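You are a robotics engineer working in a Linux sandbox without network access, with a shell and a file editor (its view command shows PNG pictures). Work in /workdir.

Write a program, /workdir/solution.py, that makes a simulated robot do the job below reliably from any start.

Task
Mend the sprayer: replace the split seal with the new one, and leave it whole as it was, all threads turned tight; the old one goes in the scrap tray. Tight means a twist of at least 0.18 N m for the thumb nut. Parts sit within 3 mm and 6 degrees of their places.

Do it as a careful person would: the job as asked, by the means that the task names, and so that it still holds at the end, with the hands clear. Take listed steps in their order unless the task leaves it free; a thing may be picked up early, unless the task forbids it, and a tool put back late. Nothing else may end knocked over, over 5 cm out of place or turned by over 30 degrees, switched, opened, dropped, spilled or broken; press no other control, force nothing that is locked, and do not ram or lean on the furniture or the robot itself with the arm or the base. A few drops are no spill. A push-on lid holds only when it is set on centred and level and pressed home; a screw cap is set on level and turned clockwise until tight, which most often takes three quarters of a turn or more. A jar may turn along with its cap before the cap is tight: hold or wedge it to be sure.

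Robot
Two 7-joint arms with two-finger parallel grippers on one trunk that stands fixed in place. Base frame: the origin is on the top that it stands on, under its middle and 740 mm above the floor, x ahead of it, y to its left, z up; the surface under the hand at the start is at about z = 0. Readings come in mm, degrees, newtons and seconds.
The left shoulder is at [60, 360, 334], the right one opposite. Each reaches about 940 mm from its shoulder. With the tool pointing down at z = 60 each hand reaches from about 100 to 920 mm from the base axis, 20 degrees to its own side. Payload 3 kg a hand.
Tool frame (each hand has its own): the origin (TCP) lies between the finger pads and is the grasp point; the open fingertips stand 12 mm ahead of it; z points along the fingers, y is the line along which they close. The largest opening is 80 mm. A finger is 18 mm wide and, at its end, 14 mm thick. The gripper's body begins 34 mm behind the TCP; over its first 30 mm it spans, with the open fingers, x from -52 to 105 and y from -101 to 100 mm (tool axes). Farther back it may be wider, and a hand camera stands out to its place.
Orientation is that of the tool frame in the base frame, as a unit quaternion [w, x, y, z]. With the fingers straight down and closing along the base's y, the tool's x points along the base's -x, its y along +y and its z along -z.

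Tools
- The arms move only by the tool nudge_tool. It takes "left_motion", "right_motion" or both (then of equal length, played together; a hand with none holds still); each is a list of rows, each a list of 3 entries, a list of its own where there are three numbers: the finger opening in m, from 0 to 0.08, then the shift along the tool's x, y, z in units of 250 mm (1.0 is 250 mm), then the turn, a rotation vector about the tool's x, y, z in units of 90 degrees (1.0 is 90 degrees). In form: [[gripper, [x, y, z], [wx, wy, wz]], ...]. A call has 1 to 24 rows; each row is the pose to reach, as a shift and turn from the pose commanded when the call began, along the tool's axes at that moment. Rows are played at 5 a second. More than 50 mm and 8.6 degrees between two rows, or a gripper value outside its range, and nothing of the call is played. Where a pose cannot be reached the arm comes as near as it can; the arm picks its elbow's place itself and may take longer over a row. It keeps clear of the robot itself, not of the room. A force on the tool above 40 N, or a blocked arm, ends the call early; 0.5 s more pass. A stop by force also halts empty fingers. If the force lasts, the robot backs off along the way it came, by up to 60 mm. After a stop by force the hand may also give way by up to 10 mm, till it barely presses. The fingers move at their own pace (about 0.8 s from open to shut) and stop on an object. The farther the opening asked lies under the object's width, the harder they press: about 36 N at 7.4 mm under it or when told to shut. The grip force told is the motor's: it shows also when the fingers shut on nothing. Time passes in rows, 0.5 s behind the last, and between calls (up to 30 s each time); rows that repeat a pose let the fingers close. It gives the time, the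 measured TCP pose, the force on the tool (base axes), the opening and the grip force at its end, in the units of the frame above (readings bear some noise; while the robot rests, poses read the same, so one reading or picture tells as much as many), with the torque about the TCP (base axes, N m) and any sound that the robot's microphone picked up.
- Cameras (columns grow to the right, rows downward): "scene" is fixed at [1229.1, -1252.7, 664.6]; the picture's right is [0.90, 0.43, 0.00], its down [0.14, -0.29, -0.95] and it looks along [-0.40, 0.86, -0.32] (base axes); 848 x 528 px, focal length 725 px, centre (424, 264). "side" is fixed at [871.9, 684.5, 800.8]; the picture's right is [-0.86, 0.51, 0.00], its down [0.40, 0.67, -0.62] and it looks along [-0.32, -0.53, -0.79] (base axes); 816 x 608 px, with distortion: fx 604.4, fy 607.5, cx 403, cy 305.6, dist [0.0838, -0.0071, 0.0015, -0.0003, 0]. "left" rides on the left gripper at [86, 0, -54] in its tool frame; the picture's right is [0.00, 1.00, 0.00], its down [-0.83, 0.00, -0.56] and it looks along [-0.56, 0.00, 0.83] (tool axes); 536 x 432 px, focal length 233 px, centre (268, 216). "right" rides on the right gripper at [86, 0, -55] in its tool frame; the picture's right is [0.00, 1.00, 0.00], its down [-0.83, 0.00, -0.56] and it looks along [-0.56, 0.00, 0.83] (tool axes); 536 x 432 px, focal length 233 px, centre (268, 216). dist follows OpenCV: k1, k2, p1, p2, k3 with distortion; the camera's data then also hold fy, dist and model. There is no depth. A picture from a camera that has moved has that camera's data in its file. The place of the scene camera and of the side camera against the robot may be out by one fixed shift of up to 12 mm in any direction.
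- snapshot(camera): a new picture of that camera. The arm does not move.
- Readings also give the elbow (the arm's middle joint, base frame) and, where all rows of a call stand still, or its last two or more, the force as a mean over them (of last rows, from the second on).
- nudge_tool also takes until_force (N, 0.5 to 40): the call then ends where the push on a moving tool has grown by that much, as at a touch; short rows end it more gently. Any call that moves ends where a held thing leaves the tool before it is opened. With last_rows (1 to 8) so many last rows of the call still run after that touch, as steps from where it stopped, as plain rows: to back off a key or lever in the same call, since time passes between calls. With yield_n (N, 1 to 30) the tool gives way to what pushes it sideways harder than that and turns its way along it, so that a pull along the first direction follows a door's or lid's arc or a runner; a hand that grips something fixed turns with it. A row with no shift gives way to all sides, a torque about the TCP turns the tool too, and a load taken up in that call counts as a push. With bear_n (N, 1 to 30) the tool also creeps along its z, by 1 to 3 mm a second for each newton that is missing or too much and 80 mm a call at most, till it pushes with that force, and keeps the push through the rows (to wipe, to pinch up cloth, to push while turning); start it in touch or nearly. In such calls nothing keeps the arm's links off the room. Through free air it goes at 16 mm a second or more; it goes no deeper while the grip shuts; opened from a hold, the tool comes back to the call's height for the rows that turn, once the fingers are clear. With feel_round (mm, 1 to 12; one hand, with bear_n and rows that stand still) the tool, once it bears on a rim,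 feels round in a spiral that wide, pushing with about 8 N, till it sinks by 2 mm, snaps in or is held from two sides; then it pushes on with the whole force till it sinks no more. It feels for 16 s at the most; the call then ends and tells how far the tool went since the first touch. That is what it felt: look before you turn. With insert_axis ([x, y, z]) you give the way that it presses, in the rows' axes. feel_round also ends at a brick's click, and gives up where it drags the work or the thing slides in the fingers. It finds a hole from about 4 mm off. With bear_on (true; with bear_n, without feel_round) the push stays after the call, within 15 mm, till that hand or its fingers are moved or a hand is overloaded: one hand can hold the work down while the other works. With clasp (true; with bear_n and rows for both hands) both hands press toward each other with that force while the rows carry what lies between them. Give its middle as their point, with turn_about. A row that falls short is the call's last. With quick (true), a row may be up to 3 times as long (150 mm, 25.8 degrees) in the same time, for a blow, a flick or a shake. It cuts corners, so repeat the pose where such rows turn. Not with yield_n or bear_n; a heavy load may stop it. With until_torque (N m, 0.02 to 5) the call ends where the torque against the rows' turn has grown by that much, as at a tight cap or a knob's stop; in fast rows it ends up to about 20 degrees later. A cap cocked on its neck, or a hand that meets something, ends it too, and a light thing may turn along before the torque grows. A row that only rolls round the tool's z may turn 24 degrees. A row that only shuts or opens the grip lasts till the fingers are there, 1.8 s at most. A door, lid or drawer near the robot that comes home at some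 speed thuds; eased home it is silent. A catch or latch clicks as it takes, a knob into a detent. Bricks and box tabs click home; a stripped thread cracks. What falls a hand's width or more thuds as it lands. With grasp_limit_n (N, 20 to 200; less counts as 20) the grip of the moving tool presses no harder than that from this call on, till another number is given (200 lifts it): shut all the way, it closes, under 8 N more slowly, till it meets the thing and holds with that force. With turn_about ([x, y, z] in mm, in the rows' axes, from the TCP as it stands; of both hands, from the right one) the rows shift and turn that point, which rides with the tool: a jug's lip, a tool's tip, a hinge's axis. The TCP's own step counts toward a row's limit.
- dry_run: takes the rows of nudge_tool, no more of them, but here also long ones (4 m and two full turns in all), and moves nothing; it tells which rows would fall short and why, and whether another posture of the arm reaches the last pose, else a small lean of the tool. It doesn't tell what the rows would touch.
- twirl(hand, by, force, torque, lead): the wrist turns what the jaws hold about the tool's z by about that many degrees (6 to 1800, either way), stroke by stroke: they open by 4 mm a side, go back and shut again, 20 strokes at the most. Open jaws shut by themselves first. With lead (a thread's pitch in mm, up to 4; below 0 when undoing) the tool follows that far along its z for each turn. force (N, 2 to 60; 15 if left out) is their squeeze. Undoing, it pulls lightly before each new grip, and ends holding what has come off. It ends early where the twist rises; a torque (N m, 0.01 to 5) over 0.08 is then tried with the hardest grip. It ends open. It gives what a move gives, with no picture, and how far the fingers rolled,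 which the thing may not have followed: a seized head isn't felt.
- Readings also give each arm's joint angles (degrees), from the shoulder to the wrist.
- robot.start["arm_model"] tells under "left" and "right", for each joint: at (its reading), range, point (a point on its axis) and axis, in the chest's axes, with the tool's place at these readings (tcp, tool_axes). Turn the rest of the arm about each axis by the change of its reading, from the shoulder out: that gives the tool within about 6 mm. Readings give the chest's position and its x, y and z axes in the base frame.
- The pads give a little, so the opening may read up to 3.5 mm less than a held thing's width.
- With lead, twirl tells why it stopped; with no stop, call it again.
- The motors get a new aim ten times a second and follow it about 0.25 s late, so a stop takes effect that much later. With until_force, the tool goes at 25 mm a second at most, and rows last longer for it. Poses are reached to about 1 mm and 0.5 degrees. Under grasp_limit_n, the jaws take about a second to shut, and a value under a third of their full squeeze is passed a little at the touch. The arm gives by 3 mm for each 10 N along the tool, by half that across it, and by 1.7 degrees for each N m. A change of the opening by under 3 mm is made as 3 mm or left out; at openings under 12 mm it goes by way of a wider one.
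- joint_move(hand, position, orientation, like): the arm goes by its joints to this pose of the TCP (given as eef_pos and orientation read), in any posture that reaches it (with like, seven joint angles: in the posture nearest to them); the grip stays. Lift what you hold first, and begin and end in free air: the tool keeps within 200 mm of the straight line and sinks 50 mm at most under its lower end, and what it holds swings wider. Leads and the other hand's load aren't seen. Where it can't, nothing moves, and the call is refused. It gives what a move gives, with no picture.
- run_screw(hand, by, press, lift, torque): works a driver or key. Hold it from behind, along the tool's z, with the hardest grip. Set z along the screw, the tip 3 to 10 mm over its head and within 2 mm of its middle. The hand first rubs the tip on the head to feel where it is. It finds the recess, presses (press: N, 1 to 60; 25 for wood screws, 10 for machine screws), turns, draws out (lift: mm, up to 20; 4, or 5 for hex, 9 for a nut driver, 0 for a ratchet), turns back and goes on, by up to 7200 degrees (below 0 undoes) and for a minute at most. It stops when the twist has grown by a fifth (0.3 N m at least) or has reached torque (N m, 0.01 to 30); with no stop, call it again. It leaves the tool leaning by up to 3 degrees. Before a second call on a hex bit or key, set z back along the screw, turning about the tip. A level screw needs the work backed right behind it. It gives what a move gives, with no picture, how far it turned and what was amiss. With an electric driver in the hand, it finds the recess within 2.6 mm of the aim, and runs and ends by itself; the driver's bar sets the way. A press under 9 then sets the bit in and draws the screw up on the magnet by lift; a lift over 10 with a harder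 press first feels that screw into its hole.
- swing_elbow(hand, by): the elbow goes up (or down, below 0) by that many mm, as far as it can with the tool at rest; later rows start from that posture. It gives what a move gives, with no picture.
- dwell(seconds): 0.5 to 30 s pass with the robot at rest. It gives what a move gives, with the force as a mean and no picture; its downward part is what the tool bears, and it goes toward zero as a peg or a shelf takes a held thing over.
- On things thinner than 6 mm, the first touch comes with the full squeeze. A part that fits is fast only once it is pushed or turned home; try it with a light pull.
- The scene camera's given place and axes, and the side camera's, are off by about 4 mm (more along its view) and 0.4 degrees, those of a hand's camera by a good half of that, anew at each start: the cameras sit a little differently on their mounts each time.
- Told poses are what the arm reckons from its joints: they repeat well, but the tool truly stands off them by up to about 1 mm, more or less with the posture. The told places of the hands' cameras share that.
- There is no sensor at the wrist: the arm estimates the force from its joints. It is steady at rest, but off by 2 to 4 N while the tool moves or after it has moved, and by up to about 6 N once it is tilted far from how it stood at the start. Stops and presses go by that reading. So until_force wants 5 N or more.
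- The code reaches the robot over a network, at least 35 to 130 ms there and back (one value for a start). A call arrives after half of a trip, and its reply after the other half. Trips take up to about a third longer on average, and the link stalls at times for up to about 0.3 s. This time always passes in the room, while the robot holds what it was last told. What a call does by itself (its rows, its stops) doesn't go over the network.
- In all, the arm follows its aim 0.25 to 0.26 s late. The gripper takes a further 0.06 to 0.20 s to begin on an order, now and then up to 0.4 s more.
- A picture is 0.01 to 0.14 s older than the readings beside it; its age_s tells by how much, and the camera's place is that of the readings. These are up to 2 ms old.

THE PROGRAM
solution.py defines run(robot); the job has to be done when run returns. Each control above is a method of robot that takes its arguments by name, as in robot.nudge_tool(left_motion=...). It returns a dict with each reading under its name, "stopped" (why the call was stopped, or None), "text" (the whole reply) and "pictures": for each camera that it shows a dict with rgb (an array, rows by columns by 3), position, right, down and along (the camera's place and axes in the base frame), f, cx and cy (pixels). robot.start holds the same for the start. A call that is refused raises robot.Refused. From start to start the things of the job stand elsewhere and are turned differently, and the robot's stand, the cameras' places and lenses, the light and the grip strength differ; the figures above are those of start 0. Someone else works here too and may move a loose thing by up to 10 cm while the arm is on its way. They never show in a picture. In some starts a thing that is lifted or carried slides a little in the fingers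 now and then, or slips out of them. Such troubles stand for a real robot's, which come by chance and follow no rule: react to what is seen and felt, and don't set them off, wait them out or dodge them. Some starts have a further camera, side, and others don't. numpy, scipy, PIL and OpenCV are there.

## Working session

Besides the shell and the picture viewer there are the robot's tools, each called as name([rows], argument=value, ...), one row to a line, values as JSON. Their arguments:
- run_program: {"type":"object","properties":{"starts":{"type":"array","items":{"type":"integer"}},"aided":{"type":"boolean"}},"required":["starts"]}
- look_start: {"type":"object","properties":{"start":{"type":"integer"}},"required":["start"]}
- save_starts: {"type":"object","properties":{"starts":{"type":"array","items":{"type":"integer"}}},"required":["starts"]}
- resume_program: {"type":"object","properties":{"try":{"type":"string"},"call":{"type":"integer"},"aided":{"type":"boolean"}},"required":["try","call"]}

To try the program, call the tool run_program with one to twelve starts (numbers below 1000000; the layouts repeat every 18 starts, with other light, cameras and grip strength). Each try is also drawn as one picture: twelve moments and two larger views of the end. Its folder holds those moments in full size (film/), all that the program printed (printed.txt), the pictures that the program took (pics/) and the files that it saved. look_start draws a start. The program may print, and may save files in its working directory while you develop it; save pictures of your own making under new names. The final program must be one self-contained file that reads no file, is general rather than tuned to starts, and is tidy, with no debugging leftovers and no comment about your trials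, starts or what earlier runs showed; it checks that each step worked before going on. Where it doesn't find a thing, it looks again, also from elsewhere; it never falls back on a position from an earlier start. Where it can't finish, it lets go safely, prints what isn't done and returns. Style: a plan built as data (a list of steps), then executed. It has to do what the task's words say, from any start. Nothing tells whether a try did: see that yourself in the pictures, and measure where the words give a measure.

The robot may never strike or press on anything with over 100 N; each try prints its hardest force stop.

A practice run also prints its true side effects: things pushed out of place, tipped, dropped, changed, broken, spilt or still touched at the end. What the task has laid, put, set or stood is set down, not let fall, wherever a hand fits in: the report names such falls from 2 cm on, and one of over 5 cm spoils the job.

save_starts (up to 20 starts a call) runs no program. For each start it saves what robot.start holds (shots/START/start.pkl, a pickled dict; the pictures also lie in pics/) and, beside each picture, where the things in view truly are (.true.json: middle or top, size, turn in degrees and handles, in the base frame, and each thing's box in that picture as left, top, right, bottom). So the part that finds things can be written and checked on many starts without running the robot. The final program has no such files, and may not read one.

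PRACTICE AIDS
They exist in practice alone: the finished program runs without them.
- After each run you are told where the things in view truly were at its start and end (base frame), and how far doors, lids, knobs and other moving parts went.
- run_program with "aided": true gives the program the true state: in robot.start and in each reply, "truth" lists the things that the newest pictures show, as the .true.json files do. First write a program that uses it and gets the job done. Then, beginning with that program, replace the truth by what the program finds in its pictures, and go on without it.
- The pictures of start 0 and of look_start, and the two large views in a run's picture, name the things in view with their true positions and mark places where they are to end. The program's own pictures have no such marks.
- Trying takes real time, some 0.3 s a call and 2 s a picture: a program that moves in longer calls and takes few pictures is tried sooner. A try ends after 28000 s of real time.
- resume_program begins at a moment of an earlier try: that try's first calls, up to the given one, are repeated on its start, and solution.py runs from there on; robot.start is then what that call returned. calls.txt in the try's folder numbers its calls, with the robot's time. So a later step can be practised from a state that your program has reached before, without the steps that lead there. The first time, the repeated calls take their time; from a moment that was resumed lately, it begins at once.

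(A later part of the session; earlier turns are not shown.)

```bash
cd /workdir; cat dev/part_a.py
```

```text
"""Mend the sprayer: take its head apart, swap the split seal for the new one, rebuild it.

Everything is found with the hand cameras. The parts are round, so each is a small model of
drums and circles whose outline is fitted to the edges in the pictures. Lengths are in mm,
angles in degrees, places in the base frame; a part's place is the middle of its foot.
"""
from contextlib import suppress
from dataclasses import dataclass, field, replace

import cv2
import numpy as np
from scipy.ndimage import maximum_filter
from scipy.optimize import least_squares
from scipy.spatial.transform import Rotation

UP = np.array([0.0, 0.0, 1.0])
CLEAR, GOOD, FAIR, FAINT = 0.62, 0.52, 0.46, 0.38  # grades of a sighting's quality
SLIGHT = 6.5  # the least tilt that pictures tell from none
FRONT = 735   # x of the table's front edge, about


# ---------------------------------------------------------------- the things of the job

@dataclass(frozen=True)
class Shape:
    """A round body: solid drums (radius, foot, top) and circles on it (radius, height)."""
    drums: tuple
    marks: tuple = ()

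    def raised(self, by):
        return Shape(tuple((r, foot + by, top + by) for r, foot, top in self.drums),
                     tuple((r, z + by) for r, z in self.marks))

    def __add__(self, other):
        return Shape(self.drums + other.drums, self.marks + other.marks)


@dataclass(frozen=True)
class Part:
    name: str
    shape: Shape
    colour: str
    band: tuple          # radius and height of a circle on it that shows the colour
    seat: float          # height of its foot when it is on the stem
    sided: bool = False  # whether its top differs from its foot
    give: float = 0.0    # how far it may squash in the fingers

    @property
    def radius(self):
        return self.shape.drums[0][0]

    @property
    def height(self):
        return self.shape.drums[-1][2]

    @property
    def width(self):
        """Of the topmost drum, where the fingers take the part when it stands upright."""
        return 2 * self.shape.drums[-1][0]

    @property
    def grip(self):
        """Height of the TCP over the foot in that grasp."""
        return self.shape.drums[-1][1] + 14


SEAL = Shape(((22.5, 0, 9),), ((5.3, 9), (5.3, 0)))
SEAT = Part("valve", Shape(((17.6, 0, 0.3),)), "grey", (12, 0.3), 75.0)
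OLD_SEAL = Part("split seal", SEAL, "dark", (15, 9), 75.0, give=4)
NEW_SEAL = Part("new seal", SEAL, "red", (15, 9), 75.0, give=4)
DIFFUSER = Part("diffuser", Shape(((18, 0, 11),), ((5.2, 11), (5.2, 0))), "brass", (12, 11), 84.0)
BUMPER = Part("bumper", Shape(((29, 0, 13),), ((23.5, 13), (5.3, 7), (5.3, 0))), "blue", (26.3, 13), 95.0,
              sided=True, give=10)
FACE = Part("spray face", Shape(((21, 0, 6), (9.5, 6, 17.3)), ((5.3, 17.3), (5.3, 0))), "grey", (19, 6), 102.0,
            sided=True)
NUT = Part("thumb nut", Shape(((13.1, 0, 14.7),), ((4.3, 0),)), "dark", (9, 14.7), 119.3, sided=True)

STEM_RADIUS, STEM_TIP, STEM_PITCH = 4.2, 125.3, 1.25
PLATE_SIZE, PLATE_TOP = (180, 120), 8.0
BOARD_SIZE, BOARD_TOP = (300, 200), 8.0
TRAY_SIZE, TRAY_RIM, TRAY_FLOOR = (166, 126), 28.0, 4.0


def stem_shape(parts):
    """The length of the stem that stands out of these parts."""
    foot = max(part.seat + (7 if part is BUMPER else part.height) for part in parts)
    return Shape(((STEM_RADIUS, foot, STEM_TIP - 1.6), (3.0, STEM_TIP - 1.6, STEM_TIP)))


def head_shape(parts):
    """The sprayer's head with these parts on it, standing on z = 0."""
    shape = Shape(()) if NUT in parts else stem_shape(parts)
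    for part in parts:
        shape += Shape(part.shape.drums, part.shape.marks if part is parts[-1] else ()).raised(part.seat)
    return shape


# ---------------------------------------------------------------- geometry

@dataclass
class Pose:
    """Where a thing is; for a sighting also how well the pictures bear it out."""
    place: np.ndarray
    axes: np.ndarray = field(default_factory=lambda: np.eye(3))
    quality: float = 0.0   # mean agreement of the outline with the edges
    evidence: float = 0.0  # the same summed up, so that outlines of unlike length compare

    def carry(self, points):
        """Points of the thing's own frame in the base frame."""
        return self.place + points @ self.axes.T

    def own(self, points):
        """Points of the base frame in the thing's own frame."""
        return (points - self.place) @ np.linalg.inv(self.axes).T

    @property
    def tilt(self):
        return np.degrees(np.arctan2(np.hypot(*self.axes[:2, 2]), self.axes[2, 2]))


def turn(vector):
    return Rotation.from_rotvec(vector, degrees=True).as_matrix()


def turn_between(start, end):
    """The rotation vector, in the axes of start, that leads to end."""
    return Rotation.from_matrix(start.T @ end).as_rotvec(degrees=True)


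def pointing_down(yaw=0.0, pitch=0.0, roll=0.0):
    """The axes of a hand that is turned about the vertical, then leant about its own y and x."""
    return turn([0, 0, yaw]) @ np.diag([-1.0, 1.0, -1.0]) @ turn([roll, pitch, 0])


def attitude_of(axes):
    """The yaw, pitch and roll of a hand's axes."""
    _, _, sine, cosine = Rotation.from_matrix(axes @ pointing_down().T).as_quat()
    yaw = 2 * np.degrees(np.arctan2(sine, cosine))
    roll, pitch, _ = turn_between(pointing_down(yaw), axes)
    return yaw, pitch, roll


def at_height(place, z):
    return np.array([place[0], place[1], z], float)


def apart(a, b):
    """Distance between two places as seen from above."""
    return float(np.hypot(a[0] - b[0], a[1] - b[1]))


def circle(radius, z, count):
    angle = np.linspace(0, 2 * np.pi, count, endpoint=False)
    return np.c_[radius * np.cos(angle), radius * np.sin(angle), np.full(count, z)]


def rectangle(size, z, spacing):
    """Points round a rectangle about the origin, and the direction of its side at each."""
    points, directions = [], []
    for along, across in ((0, 1), (1, 0)):
        steps = np.arange(-size[along] / 2 + spacing / 2, size[along] / 2, spacing)
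        for side in (-0.5, 0.5):
            line = np.tile(z * UP, (len(steps), 1))
            line[:, along], line[:, across] = steps, side * size[across]
            points.append(line)
            directions.append(np.tile(np.eye(3)[along], (len(steps), 1)))
    return np.vstack(points), np.vstack(directions)


def rims(part, pose):
    """Points on the rims of a part's drums."""
    return pose.carry(np.vstack([circle(r, z, 16) for r, *ends in part.shape.drums for z in ends]))


def resting(part, place, axes):
    """The pose of a part that lies in this way with its middle over the place."""
    lowest = rims(part, Pose(np.zeros(3), axes))[:, 2].min()
    return Pose(place - at_height(axes[:, 2] * part.height / 2, lowest), axes)


def footing(part, pose):
    """The place under a part's middle on which it rests."""
    return at_height(pose.carry(part.height / 2 * UP), rims(part, pose)[:, 2].min())


def lies_flat(part, pose):
    """Whether the part rests on its foot or its top, on the table or a plate on it."""
    return not 20 < pose.tilt < 160 and footing(part, pose)[2] < BOARD_TOP + 6


def tipped(part, pose, by):
    """The pose turned about the part's middle by so much about its own x and y."""
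    axes = pose.axes @ turn([*by, 0])
    return replace(pose, place=pose.place + part.height / 2 * (pose.axes - axes)[:, 2], axes=axes)


def turned_over(part, pose):
    return tipped(part, pose, (180, 0))


def ways_to_lie(part, askew):
    """Axes for the ways in which a part may lie: flat, or else leaning or on its side."""
    tilts = np.arange(22.5, 180, 22.5) if askew else np.array([0, 180])
    return [turn([0, 0, bearing]) @ turn([tilt, 0, 0]) for tilt in tilts[part.sided | (tilts <= 90)]
            for bearing in np.linspace(0, 360, 1 + int(16 * np.sin(np.radians(tilt))), endpoint=False)]


def outline(shape, eye, around=Shape(())):
    """Points and directions of the shape's edges that show from eye, past itself and around."""
    points, directions = [], []
    for radius, z in [(r, z) for r, *ends in shape.drums for z in ends] + list(shape.marks):
        points.append(circle(radius, z, max(16, int(3 * radius))))
        directions.append(np.cross(UP, points[-1]) / radius)
    distance, bearing = np.hypot(eye[0], eye[1]), np.arctan2(eye[1], eye[0])
    for radius, foot, top in shape.drums:
        if distance > 2 * radius:
            heights = np.arange(foot + 1, top, 1.5)[:, None] * UP
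            for angle in bearing + np.array([-1, 1]) * np.arccos(radius / distance):
                points.append(heights + radius * np.array([np.cos(angle), np.sin(angle), 0]))
                directions.append(np.tile(UP, (len(heights), 1)))
    points, directions = np.vstack(points), np.vstack(directions)
    rays, flat, z = eye - points, points[:, :2], points[:, 2]
    nearest = -(flat * rays[:, :2]).sum(1) / (rays[:, :2] ** 2).sum(1)
    shown = np.ones(len(points), bool)
    for radius, foot, top in shape.drums + around.drums:
        crossings = np.array([foot - z, top - z]) / (rays[:, 2] + 1e-9)
        enter, leave = np.maximum(crossings.min(0), 0), crossings.max(0)
        passing = np.linalg.norm(flat + np.clip(nearest, enter, leave)[:, None] * rays[:, :2], axis=1)
        in_recess = (np.linalg.norm(flat, axis=1) < radius - 0.1) & (z > foot + 0.1) & (rays[:, 2] > 0)
        shown &= (leave < 1e-4) | (passing > radius - 0.05) | in_recess
    return points[shown], directions[shown]


# ---------------------------------------------------------------- pictures

def gradient(image):
    return cv2.Sobel(image, -1, 1, 0) / 8, cv2.Sobel(image, -1, 0, 1) / 8


def crispness(image):
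    """For each pixel 1 at the edge of a thing, down to 0 at a soft one such as a shadow's."""
    fine, coarse = (np.linalg.norm(np.dstack(gradient(i)), axis=2) + 0.5
                    for i in (image, cv2.GaussianBlur(image, (0, 0), 2.0)))
    return cv2.dilate(np.clip((fine / coarse - 1.15) / 0.3, 0, 1), np.ones((3, 3)))


def edge_field(image, faint):
    """For each pixel the direction of its edge, as cosine and sine of twice the angle."""
    dx, dy = gradient(image)
    xx, yy, xy = (cv2.GaussianBlur(p.sum(2), (0, 0), 0.6) for p in (dx * dx, dy * dy, dx * dy))
    return np.dstack([yy - xx, -2 * xy]) / (xx + yy + faint ** 2)[..., None]


def doubled(directions):
    x, y = directions[..., 0], directions[..., 1]
    return np.stack([x * x - y * y, 2 * x * y], -1) / (x * x + y * y + 1e-12)[..., None]


def evening(directions):
    """Weights for an outline's points under which all directions count alike: a straight edge earns little."""
    bias = doubled(directions).mean(0)
    along = doubled(directions) @ bias
    return np.clip(1 - along * (bias @ bias) / (np.mean(along ** 2) + 1e-12), 0.15, 2)


def sample(image, pixels):
    """The image at pixels given as rows by columns by 2; zero outside of it."""
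    return cv2.remap(image, pixels.astype(np.float32), None, cv2.INTER_LINEAR)


class View:
    """A picture from a hand's camera, with the hand as it stood."""

    def __init__(self, picture, tool, opening, error):
        self.image = cv2.GaussianBlur(np.asarray(picture["rgb"], np.float32), (0, 0), 0.7)
        self.crispness = np.pad(crispness(self.image)[2:-2, 2:-2], 2)
        self.edges = edge_field(self.image, 2.5) * self.crispness[..., None]
        self.axes = np.array([picture["right"], picture["down"], picture["along"]], float)
        self.position = np.array(picture["position"], float)
        self.focal = picture["f"]
        self.centre = np.array([picture["cx"], picture["cy"]]) - 0.5
        self.tool, self.opening = tool, opening
        self.error = error  # how the camera truly stands off its told place: shift and turn
        upper = self.image[:len(self.image) // 2].reshape(-1, 3)
        light = upper.sum(1)
        self.white = np.median(upper[light >= np.median(light)], axis=0)

    @property
    def eye(self):
        return self.position + self.error[:3] @ self.axes

    def project(self, points, error=None):
        error = self.error if error is None else error
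        seen = ((points - self.position) @ self.axes.T - error[:3]) @ turn(error[3:])
        return self.centre + self.focal * seen[..., :2] / np.maximum(seen[..., 2:], 1)

    def behind_fingers(self, points):
        local = self.tool.own(points)
        local[:, 1] = np.abs(local[:, 1])
        finger = np.array([[-10, self.opening / 2 - 0.8, -40], [10, self.opening / 2 + 16, 13]])
        crossings = (finger[:, None] - local) / (self.tool.own(self.eye) - local + 1e-9)
        return np.maximum(crossings.min(0).max(1), 0) < crossings.max(0).min(1)

    def tangents(self, points, directions):
        """Which way these directions run in the picture."""
        steps = self.project(points + 0.1 * directions) - self.project(points)
        return steps / (np.linalg.norm(steps, axis=-1, keepdims=True) + 1e-9)

    def agreement(self, points, directions, weights):
        """How well the picture's edges run along lines of points (1 fully, 0 by chance)."""
        along = sample(self.edges, self.project(points)) * doubled(self.tangents(points, directions))
        return np.average(along.sum(-1), -1, weights)

    def nearest_edges(self, pixels, normals, reach):
        """How far along each normal the best edge lies, and how strong it is."""
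        steps = np.arange(-reach - 1, reach + 1.01, 0.5)
        profile = sample(self.image, pixels[:, None] + steps[:, None] * normals[:, None])
        slope = np.linalg.norm(profile[:, 2:] - profile[:, :-2], axis=2)
        left, middle, right, steps = slope[:, :-2], slope[:, 1:-1], slope[:, 2:], steps[2:-2]
        merit = ((middle > left) & (middle >= right)) * np.sqrt(middle) * np.exp(-0.5 * (steps / reach) ** 2)
        best = np.arange(len(pixels)), merit.argmax(1)
        bend = np.minimum(left - 2 * middle + right, -1e-6)[best]
        offsets = steps[best[1]] + 0.25 * np.clip((left - right)[best] / bend, -1, 1)
        return offsets, middle[best] * (merit[best] > 0)

    def colours_at(self, points):
        """The colours at lines of points, relative to the picture's white."""
        return sample(self.image, self.project(points)) / self.white

    def from_above(self, centre, half, scale):
        """The plane through centre as seen from above: its points and its edge field."""
        steps = np.arange(-half, half + 1, scale)
        points = centre + np.dstack([*np.meshgrid(steps, steps), np.zeros((len(steps),) * 2)])
        pixels = self.project(points)
        return points, edge_field(sample(self.image, pixels), 2.0) * sample(self.crispness, pixels)[..., None]


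def is_colour(name, colour):
    red, green, blue = np.moveaxis(colour + 0.01, -1, 0)
    plain = np.minimum(red, blue) > 0.55 * np.maximum(red, blue)
    return {"red": (green < 0.55 * red) & (blue > 0.6 * green),
            "orange": (green < 0.85 * red) & (blue < 0.8 * green),
            "brass": (green > 0.6 * red) & (blue < np.where(green > 0.95, 0.88, 0.68) * green),  # paler in glare
            "blue": (red < 0.48 * blue) & (green < 0.75 * blue),
            "bluish": red < 0.85 * blue,
            "dark": plain & (green < 0.7),
            "grey": plain,
            "white": plain & (green > 0.7)}[name]


# ---------------------------------------------------------------- finding things in pictures

def fit(views, shape, guess, spread, tilt=0.0, around=Shape(())):
    """Lay the shape's outline on the edges in all views; the guess may be out by spread and tilt."""
    outlines = []
    for view in views:
        points, directions = outline(shape, guess.own(view.eye), around)
        shown = ~view.behind_fingers(guess.carry(points))
        if shown.sum() < 12:
            return Pose(guess.place, guess.axes)
        weights = evening(view.tangents(guess.carry(points), directions @ guess.axes.T))
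        outlines.append((view, points[shown], directions[shown], weights[shown]))

    def posed(x):
        return Pose(guess.place + x[:3], turn(guess.axes[:, :2] @ x[3:]) @ guess.axes)

    def pixels_at(pose):
        return np.vstack([view.project(pose.carry(points)) for view, points, _, _ in outlines])

    def agreement(pose, shifts):
        return np.mean([view.agreement(pose.carry(points) + shifts[:, None], directions @ pose.axes.T, weights)
                        for view, points, directions, weights in outlines], axis=0)

    def edges_near(pose, reach):
        normals, found = [], []
        for view, points, directions, _ in outlines:
            normals.append(view.tangents(pose.carry(points), directions @ pose.axes.T)[:, ::-1] * [1, -1])
            found.append(view.nearest_edges(view.project(pose.carry(points)), normals[-1], reach))
        return np.vstack(normals), *np.hstack(found)

    ranges = [np.linspace(-1.5 * s, 1.5 * s, 1 + 2 * min(7, round(1.5 * s + 0.5))) if s else [0] for s in spread]
    shifts = np.stack(np.meshgrid(*ranges), -1).reshape(-1, 3)
    remoteness = ((shifts / np.maximum(spread, 0.1)) ** 2).sum(1)
    x = np.r_[shifts[np.argmax(agreement(guess, shifts) - 0.01 * remoteness)], 0, 0]
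    sigma = np.r_[spread, tilt, tilt]
    free = np.flatnonzero(sigma)
    for reach in (6, 5, 4, 3, 2, 2, 1.5) if tilt else (3, 2, 2, 1.5):
        pixels, (normals, offsets, strengths) = pixels_at(posed(x)), edges_near(posed(x), reach)
        slopes = np.array([((pixels_at(posed(x + 0.01 * np.eye(5)[k])) - pixels) * normals).sum(1) / 0.01
                           for k in free]).T
        step = np.zeros(len(free))
        for _ in range(4):
            misses = (offsets - slopes @ step) / (0.3 * reach)
            trust = strengths ** 2 / (strengths ** 2 + 80) / (1 + misses ** 2) ** 2
            step = np.linalg.solve(slopes.T @ (trust[:, None] * slopes) + np.diag(sigma[free] ** -2.0),
                                   slopes.T @ (trust * offsets) - x[free] / sigma[free] ** 2)
        x[free] += step
    result = posed(x)
    result.quality = float(agreement(result, np.zeros((1, 3)))[0])
    result.evidence = (result.quality - FAINT) * len(pixels)
    return result


def best_of(sightings, least=GOOD):
    """The best borne out of the sightings, or None if all are too faint."""
    return max((s for s in sightings if s.quality >= least), key=lambda s: s.evidence, default=None)


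def camera_error(views, sightings):
    """The error of the camera that makes all views agree on where the sprayer's head stands."""
    rim = circle(BUMPER.radius, BUMPER.seat + BUMPER.height, 8)
    seen = [view.project(sighting.carry(rim)) for view, sighting in zip(views, sightings)]

    def misses(x):
        pixels = [view.project(rim + at_height(x, 0), x[2:]) - s for view, s in zip(views, seen)]
        return np.r_[np.ravel(pixels), x[2:5] / 2.5, x[5:] / 0.25]

    return least_squares(misses, np.r_[sightings[0].place[:2], np.zeros(6)]).x[2:]


def shows_colour(view, part, sighting, slack=0.0):
    """Whether the part's colour shows where it should, give or take the slack."""
    radius, z = part.band
    circles = np.array([circle(r, z, 32) for r in np.linspace(radius - slack, radius + slack, 5)])
    return is_colour(part.colour, view.colours_at(sighting.carry(circles))).any(0).mean() > 0.45


def peaks(score, count):
    rows, columns = np.nonzero((score == maximum_filter(score, 9)) & (score > 0.1))
    best = np.argsort(-score[rows, columns])[:count]
    return list(zip(rows[best], columns[best]))


def correlate(edges, points, directions, scale):
    """Agreement of a top view's edges with a flat outline, for every place of its middle."""
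    cells = np.rint(points[:, :2] / scale).astype(int)
    half = np.abs(cells).max()
    kernel = np.zeros((2 * half + 1, 2 * half + 1, 2), np.float32)
    weights = evening(directions)[:, None]
    np.add.at(kernel, (cells[:, 1] + half, cells[:, 0] + half), doubled(directions) * weights / weights.sum())
    return sum(cv2.filter2D(edges[..., k], -1, kernel[..., k], borderType=cv2.BORDER_CONSTANT) for k in (0, 1))


def candidates(view, part, near, reach, ways, count):
    """Rough poses, best first, in which the part's outline and colour show resting at the height of near."""
    found, scale, tile = [], 1.4, 50
    steps = 2 * tile * np.arange(-((reach + tile) // (2 * tile)), (reach + tile) // (2 * tile) + 1)
    for place in (near + (x, y, 0) for x in steps for y in steps if np.hypot(x, y) < reach + tile):
        middle = place + part.height / 2 * UP
        points, edges = view.from_above(middle, tile + 1.6 * part.radius, scale)
        in_tile = np.abs(points - middle).max(2) < tile + 3

        def flattened(line):
            return (view.eye + (line - view.eye) * (middle - view.eye)[2] / (line - view.eye)[:, 2:]) - middle

        for axes in ways if edges.any() else ():
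            pose = resting(part, place, axes)
            line, directions = outline(part.shape, pose.own(view.eye))
            if pose.carry(line)[:, 2].max() > view.eye[2] - 20:
                continue
            flat = flattened(pose.carry(line))
            score = correlate(edges, flat, flattened(pose.carry(line + 0.1 * directions)) - flat, scale)
            found += [Pose(pose.place + points[peak] - middle, axes, score[peak]) for peak in peaks(score * in_tile, 4)]
    chosen = []
    for pose in sorted(found, key=lambda s: -s.quality):
        if len(chosen) < count and apart(pose.place, near) < reach and shows_colour(view, part, pose, 3):
            if reach < tile or sum(apart(pose.place, s.place) < 20 for s in chosen) < 4:  # leave room for other places
                chosen.append(pose)
    return chosen


def settle(views, part, guess, spread):
    """Fit a loose part in place and tilt; a tilt too slight to be real is taken for none."""
    seen = fit(views, part.shape, fit(views, part.shape, guess, spread, tilt=10), (0.6, 0.6, 0.6), tilt=5)
    if seen.tilt > 90 and not part.sided:
        seen = turned_over(part, seen)
    if not SLIGHT < seen.tilt < 180 - SLIGHT:
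        seen = replace(seen, axes=turn([180 * (seen.tilt > 90), 0, 0]))
    return seen


def spot_part(view, part, near, reach, askew=False):
    """Search a picture for the part lying about at the height of near; its pose or None."""
    rough = candidates(view, part, near, reach, ways_to_lie(part, askew), 40 if askew else 5)
    found = (settle([view], part, guess, (2, 2, 4)) for guess in rough if guess.place[0] < FRONT)
    return best_of((s for s in found if shows_colour(view, part, s)), FAINT if askew else GOOD)


def make_out(views, part, spotted):
    """How a spotted part truly lies, from pictures taken at several places; None if it is not there."""
    def best(guesses):
        found = (settle(views, part, guess, (3, 3, 5)) for guess in guesses)
        return best_of((s for s in found if any(shows_colour(view, part, s) for view in views)), 0)

    near = footing(part, spotted)
    seen = best([spotted, turned_over(part, spotted)]
                + candidates(views[-1], part, near, 30, ways_to_lie(part, False), 2)
                + candidates(views[-1], part, near, 30, ways_to_lie(part, True), 6))
    for _ in range(2):
        if seen and seen.quality < CLEAR:  # it may lean otherwise than it seems
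            seen = best([seen] + [tipped(part, seen, tip[:2]) for tip in circle(20, 0, 8)])
    return seen if seen and seen.quality > FAIR else None


def find_rectangle(view, size, colour, near, reach, least=FAINT):
    """The clearest rectangle of this size and colour at the height of near, or None."""
    points, edges = view.from_above(near, reach + max(size) / 2, 2.0)
    edges = cv2.resize(cv2.GaussianBlur(edges, (0, 0), 1.2), None, fx=0.5, fy=0.5, interpolation=cv2.INTER_NEAREST)
    points = points[::2, ::2]
    sides, directions = rectangle(size, 0, 4.0)
    inside = rectangle(np.multiply(size, 0.75), 0, 15.0)[0]
    found = []
    for yaw in np.arange(-90, 90, 2.0):
        axes = turn([0, 0, yaw])
        score = correlate(edges, sides @ axes.T, directions @ axes.T, 4.0)
        found += [Pose(points[peak], axes, score[peak], score[peak]) for peak in peaks(score, 3)]
    return best_of((s for s in found if apart(s.place, near) < reach
                    and is_colour(colour, view.colours_at(s.carry(inside)[None])).mean() > 0.6), least)
```

```bash
cd /workdir; ls runs | tail -30; ls runs/032_start642; grep -h feel_round runs/*/calls.txt | cut -c1-260 | head -50; cat dev/debug.py dev/nutloss.py
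```

```text
024_start4
025_start5
025_start6
025_start7
026_start7
026_start8
026_start9
027_start8
028_start10
028_start11
028_start8
029_start11
029_start12
029_start13
030_start14
031_start36
032_start1046
032_start1147
032_start137
032_start238
032_start339
032_start440
032_start541
032_start642
032_start743
032_start844
032_start945
033_start642
034_start642
035_start642
calls.txt
film
film.png
pics
printed.txt
solution.py


# ================= development only =================
np.set_printoptions(suppress=True, linewidth=200, precision=1)
import builtins, sys as _sys, time as _time
_log = open('log.txt', 'w')
def _say(*a):
    builtins.print(*a, file=_log, flush=True)
def print(*a):
    builtins.print(*a); _say('##', *a)
_call = Arm.call
def _call2(self, control, **kw):
    aim = self.aim
    rob = self.robot
    class Spy:
        Refused = rob.Refused
        def __getattr__(s, name):
            def f(**k):
                r = getattr(rob, name)(**k); h = self.side
                _say(f"{r['time_s']:6.1f} {h[0]} {name[:5]} aim {aim.place} {np.round(attitude_of(aim.axes)).astype(int)} err {np.array(r[h+'_eef_pos'])-aim.place} w {r[h+'_gripper_width']}/{r[h+'_gripper_force']} F {np.array(r[h+'_wrist_force'])} q {np.array(r[h+'_joint angles'])[[0,2,6]].astype(int)} {r.get('fingers rolled','')} {(r['stopped'] or '').replace('stopped in row','row').replace(' ('+h+' hand)','')[:60]}")
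                return r
            return f
    self.robot = Spy()
    try: return _call(self, control, **kw)
    finally: self.robot = rob
Arm.call = _call2
def _p(s): return 'None' if s is None else f"{s.place} tilt {s.tilt:.0f} q {s.quality:.2f} e {s.evidence:.0f}"
_fit = fit
def fit(views, shape, guess, spread, tilt=0.0, around=Shape(())):
    r = _fit(views, shape, guess, spread, tilt, around)
    f = _sys._getframe(1)
    while f.f_code.co_name.startswith('<') or f.f_code.co_name == 'best_of': f = f.f_back
    if f.f_code.co_name not in ('settle', 'seen_on_stem', 'check_load'):
        _say(f"      fit {f.f_code.co_name} n{len(views)} r{shape.drums[0][0]} {guess.place} -> {_p(r)}")
    return r
def _wrap(f, show):
    def g(*a, **k):
        t = _time.process_time(); r = f(*a, **k); _say(f"      {f.__name__} {show(r, *a, **k)} ({_time.process_time()-t:.1f}s)"); return r
    return g
find_rectangle = _wrap(find_rectangle, lambda r, *a: f"{a[2]} {_p(r)}")
camera_error = _wrap(camera_error, lambda r, *a: np.round(r, 2).tolist())
spot_part = _wrap(spot_part, lambda r, v, part, near, reach, askew=False: f"{part.name} near {near} askew {askew}: {_p(r)}")
make_out = _wrap(make_out, lambda r, v, part, s: f"{part.name}: {_p(r)} axis {r and r.axes[:,2]}")
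grasps = _wrap(grasps, lambda r, arm, part, seen, obs, failed: [(int(y), p, round(clearance(obs[obs[:,2]>footing(part, seen)[2]+4], Pose(grasp_point(part, seen, y, p)[0], pointing_down(y, p)), grasp_point(part, seen, y, p)[1]+PLAY))) for y, p in r[:3]])
Job.seen_on_stem = _wrap(Job.seen_on_stem, lambda r, job, v, part: f"{part.name}: {_p(r)}")
Arm.can_reach = _wrap(Arm.can_reach, lambda r, arm, *a: f"{a} {r}")
Arm.check_load = _wrap(Arm.check_load, lambda r, arm, v: f"{_p(arm.load)} square {arm.holds_square}")
Job.hand_over = _wrap(Job.hand_over, lambda r, *a: 'done')
_look = Arm.look
_n = [0]
def _look2(self):
    v = _look(self); _n[0] += 1
    _say(f"      look {_n[0]} {self.side} tcp {self.tool.place.tolist()} att {np.round(attitude_of(self.tool.axes),2).tolist()} w {self.width} err {np.round(self.camera_error,3).tolist()}")
    return v
Arm.look = _look2
_attempt = attempt
def attempt(job, title, *a):
    _say('=====', title)
    return _attempt(job, title, *a)

# ---- the nut is lost once right at the end of the unscrewing, and once while it is screwed on
_unscrew = Job.unscrew; _once = [1]
def _unscrew2(self, arm):
    _unscrew(self, arm)
    if _once and _once.pop():
        arm.move(opening=NUT.width + PLAY, rest=2); arm.move(arm.aim.place + 30 * UP); print('  [nut let go]')
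Job.unscrew = _unscrew2
_turn_nut = Job.turn_nut; _count = [0]
def _turn_nut2(self, arm, by, torque):
    r = _turn_nut(self, arm, by, torque); _count[0] += 1
    if _count[0] == 3: raise Mishap('[interrupted]')
    return r
Job.turn_nut = _turn_nut2
```

```bash
cd /workdir; sed -n 315,330p runs/032_start642/calls.txt | cut -c1-330; echo; grep -h -i "feel\|sank\|felt" runs/03[012]*/calls.txt | cut -c1-330 | head -30; grep -h -B3 -A3 "sank\|felt round\|feel" runs/030_start14/log.txt | cut -c1-250 | head -30
```

```text
315 548.9 s nudge_tool
316 550.4 s nudge_tool
317 551.6 s nudge_tool
318 551.7 s snapshot
319 552.6 s nudge_tool
320 553.6 s nudge_tool
321 554.6 s nudge_tool
322 571.9 s nudge_tool
323 572.0 s dry_run
324 572.7 s nudge_tool
325 573.5 s nudge_tool
326 574.4 s nudge_tool
327 575.1 s nudge_tool
328 576.1 s nudge_tool
329 577.0 s nudge_tool
330 578.3 s nudge_tool

 563.0 r nudge aim [548.3  84.1 153.7] [180   0   0] err [-0.5 -0.1  0. ] w 25.9/30.1 F [-0.1  0.2  0.3] q [  -2   54 -112]  
 563.9 r nudge aim [548.3  84.1 144.7] [180   0   0] err [-0.  -0.   0.6] w 25.9/30.1 F [1.2 0.2 0.2] q [  -2   53 -111]  
 564.9 r nudge aim [548.3  84.1 141.7] [180   0   0] err [0.3 0.1 0.1] w 25.9/30.2 F [1.5 0.1 0.1] q [  -2   53 -111]  
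 570.0 r nudge aim [548.4  84.2 141.7] [180   0   0] err [-0.1 -0.8 -3.1] w 25.9/29.8 F [0.7 1.7 0.9] q [  -2   52 -112]  row 3: it sank and bears again, or is held from two sides; t
 577.8 r twirl aim [548.3  83.4 138.6] [180   0   0] err [-3.6 -0.6 -0.8] w 41.0/0.1 F [ 2.3  0.6 -0.2] q [24 19 21] 150.0 
 579.1 r nudge aim [544.7  82.8 137.8] [30  0  0] err [-0.1 -0.1  0.4] w 44.0/0.0 F [ 2.3  0.6 -0.4] q [24 19 21]  
 583.6 r nudge aim [545.4  83.7 137.9] [180   0   0] err [-0.2 -0.   0.7] w 44.0/0.1 F [ 0.7  0.4 -0.4] q [   3   44 -116]  
--
 672.1 r nudge aim [548.2  83.7 153.6] [180   0   0] err [-0.1  0.2  0.3] w 25.9/29.0 F [0.9 0.9 0.1] q [   8   38 -120]  
 673.0 r nudge aim [548.2  83.7 144.6] [180   0   0] err [-0.5  0.1 -0.3] w 25.9/29.5 F [ 1.8  0.3 -0.6] q [   8   38 -119]  
 673.8 r nudge aim [548.2  83.7 141.6] [180   0   0] err [-0.2  0.1 -0.4] w 25.9/30.0 F [ 1.1 -0.7 -0.5] q [   8   38 -119]  
 683.7 r nudge aim [548.1  83.7 141.5] [180   0   0] err [-4.8  1.7 -3.9] w 25.7/28.9 F [ 1.4 -0.1 -0.6] q [   9   37 -118]  row 3: it sank and bears again, or is held from two sides; t
 691.5 r twirl aim [543.3  85.4 137.6] [180   0   0] err [-1.7 -0.3 -0.7] w 40.8/0.1 F [ 1.  -0.2  0.6] q [32 11 18] 150.0 
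 692.7 r nudge aim [541.6  85.1 136.9] [30  0  0] err [ 0.  -0.1  0. ] w 44.0/0.1 F [ 1.6  0.2 -0.1] q [32 11 18]  
 697.5 r nudge aim [545.6  84.1 136.9] [180   0   0] err [-0.2  0.8 -0.1] w 44.0/0.1 F [ 0.4  0.1 -0.3] q [   9   37 -119]  
--
1003.7 r nudge aim [544.2  85.6 150.1] [180   0   0] err [ 0.1  0.1 -0. ] w 25.9/29.8 F [ 1.   0.2 -0.1] q [   9   37 -120]  
1004.7 r nudge aim [544.2  85.6 141.1] [180   0   0] err [ 0.3 -0.4 -0.2] w 25.9/29.1 F [ 1.3  1.2 -0.2] q [   9   37 -120]  
1005.4 r nudge aim [544.2  85.6 138.1] [180   0   0] err [-0.3 -0.3  0.1] w 25.9/29.4 F [0.9 0.5 0.1] q [  10   36 -119]  
1009.7 r nudge aim [544.1  85.5 138.2] [180   0   0] err [-0.6  0.4 -3.6] w 25.9/29.5 F [0.9 0.1 0.5] q [  10   36 -119]  row 3: it sank and bears again, or is held from two sides; t
1017.2 r twirl aim [543.5  85.9 134.6] [180   0   0] err [-2.5 -1.1 -0.6] w 41.0/0.0 F [ 1.3 -0.2 -0.7] q [33 10 17] 150.0 
1018.5 r nudge aim [541.   84.8 134. ] [30  0  0] err [0. 0. 0.] w 44.0/0.2 F [ 1.2 -0.2 -0.7] q [33 10 17]  
1023.0 r nudge aim [541.4  85.8 134. ] [180   0   0] err [-0.4 -0.1  0. ] w 44.0/0.1 F [ 1.5  1.1 -0.7] q [  10   36 -118]  
```

```bash
cd /workdir; for r in 033 034 035; do echo == $r; cat runs/${r}_start642/printed.txt | cut -c1-200; done
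```

```text
== 033
home [532.3 -14.8 142.9] 180.11459152082898 25.9
(5, 0, 0) free d [ 4.7  0.3 -0.3] F [-2.5, 1.0, 0.9] M [-0.32, -0.12, 0.0] t 556.7 
   bear d [ 5.1  0.8 -3.8] F [-1.6, 0.8, 7.2] M [-0.24, -0.24, -0.12] t 559.0 
   pull d [ 4.6  0.6 -2.1] F [0.0, 1.3, 0.6] M [-0.28, 0.25, -0.02] t 561.0 
   dwell d [ 4.6  0.6 -2.1] F [-0.1, 1.4, 0.5] M [-0.3, 0.25, -0.01] t 562.1 
(4, 0, 0) free d [4.2 0.  0.6] F [-1.6, 0.6, 0.0] M [-0.12, -0.08, -0.01] t 564.0 
   bear d [ 4.5  0.2 -4.1] F [-0.8, 2.1, 5.2] M [-0.08, 0.11, -0.04] t 566.4 
   pull d [ 4.4 -0.3 -1.8] F [-0.9, 2.0, -0.1] M [-0.17, 0.25, 0.01] t 568.4 
   dwell d [ 4.4 -0.3 -1.8] F [-1.0, 2.0, -0.2] M [-0.15, 0.24, 0.0] t 569.5 
(3, 0, 0) free d [ 3.  -0.3  0.2] F [-0.2, 1.5, -0.2] M [-0.25, -0.2, 0.16] t 571.4 
   bear d [ 3.5 -0.1 -4. ] F [-3.3, -0.1, 5.8] M [-0.04, -0.05, 0.02] t 573.8 
   pull d [ 2.7 -0.4 -1.8] F [-1.4, 0.5, 1.3] M [-0.26, 0.11, -0.06] t 575.7 
   dwell d [ 2.7 -0.4 -1.8] F [-1.4, 0.5, 1.3] M [-0.25, 0.09, -0.06] t 576.9 
(2, 0, 0) free d [2.  0.4 0. ] F [-0.2, 0.3, 0.9] M [-0.1, 0.2, -0.12] t 578.8 
   bear d [ 2.4  0.4 -4. ] F [-2.1, 1.4, 6.8] M [-0.51, -0.01, 0.03] t 581.1 
   pull d [ 2.5  0.  -1. ] F [-2.0, 2.1, 0.7] M [-0.37, 0.03, -0.28] t 583.1 
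   dwell d [ 2.5  0.  -1. ] F [-2.0, 2.2, 0.8] M [-0.37, 0.01, -0.28] t 584.2 
(1, 0, 0) free d [ 0.9  0.3 -0.1] F [-0.7, 1.6, -0.1] M [-0.23, 0.04, -0.16] t 586.1 
   bear d [ 1.1  0.4 -4.1] F [-0.3, 1.0, 5.8] M [-0.11, 0.1, -0.14] t 588.5 
   pull d [ 0.8  0.1 -1.7] F [-1.1, 1.6, 1.5] M [-0.12, 0.23, 0.06] t 590.4 
   dwell d [ 0.8  0.1 -1.6] F [-1.1, 1.7, 1.5] M [-0.13, 0.23, 0.06] t 591.6 
(0, 0, 0) free d [-0.6  0.2 -0.1] F [-0.7, 1.8, 0.1] M [-0.31, -0.01, 0.0] t 593.5 
   bear d [-0.6  0.6 -5.1] F [-1.9, 0.5, 6.1] M [-0.32, 0.1, 0.06] t 595.8 
   pull d [-0.3  0.5 -1.4] F [-0.1, 0.5, 1.3] M [-0.08, 0.18, -0.07] t 597.8 
   dwell d [-0.3  0.5 -1.5] F [0.0, 0.6, 1.4] M [-0.09, 0.19, -0.06] t 598.9 
== 034
(-0.6, 0.5, 0) bear 12 [-1.2  0.5 -5. ] F [-3.6, -1.5, 12.3] t 558.3 
   pull [-0.5  0.9 -2.5] F [-1.6, 1.6, -0.1] t 560.1 
(-1.6, 0.5, 0) bear 12 [-1.3  0.4 -5.3] F [-2.5, 1.1, 10.9] t 563.8 
   pull [-2.1  0.1 -2.9] F [-2.2, 1.3, 1.1] t 565.6 
(-0.6, 1.5, 0) bear 12 [ 0.9  0.9 -5.6] F [-4.7, -2.8, 11.4] t 569.5 
   pull [ 0.3  0.8 -4.4] F [0.1, -0.8, 1.2] t 571.2 
(-0.6, -0.5, 0) bear 12 [-0.7  0.7 -5.6] F [-3.7, 0.4, 13.2] t 575.1 
   pull [-0.7  0.6 -5.5] F [1.7, 4.9, -1.4] t 576.9 
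(-2.6, 0.5, 0) bear 12 [-1.4  0.9 -5.4] F [0.8, 2.1, 11.7] t 580.8 
   pull [-2.1  0.8 -4.3] F [1.4, 2.6, 1.2] t 582.6 
feel [-4.6  1.8 -5.8] F [-2.2, 0.9, 0.3] t 600.1 stopped in row 3 (right hand): it sank and bears again, or is held from two sides; the commanded pose is now the measured one
   pull [-4.3  1.9 -0.1] F [-3.2, -0.6, -0.2] t 601.8 
== 035
(4, 0, 0) bear [ 3.9  0.2 -3.8] 180 F [-2.4, 0.2, 5.5] 
   turn [ 1.4 -1.  -3.8] 90 F [-0.6, -0.7, 6.0] 
   pull [ 0.6 -1.7 -0.9] 90 F [-0.6, 2.1, 0.5] 
(2.5, 0, 0) bear [ 2.9  0.9 -4.1] 180 F [-2.7, 2.2, 8.3] 
   turn [ 0.4 -1.1 -4.1] 90 F [-1.2, -1.8, 5.6] 
   pull [-0.8 -1.  -0.8] 90 F [-2.1, 1.0, -0.6] 
(1.2, 0, 0) bear [ 1.7 -0.3 -3.8] 180 F [-3.3, -0.1, 6.9] 
   turn [-1.1 -1.5 -4.1] 90 F [-0.1, 2.6, 4.9] 
   pull [-1.4 -1.9 -0.8] 90 F [-1.8, 0.6, 0.2] 
(0, 0, 0) bear [-1.9  0.5 -5. ] 180 F [-7.2, -1.9, 6.8] 
   turn [-3.  -0.7 -5.5] 90 F [-4.3, -2.0, 8.3] 
   pull [-3.  -0.7 -5.4] 90 F [1.0, 2.0, -5.5] 
```

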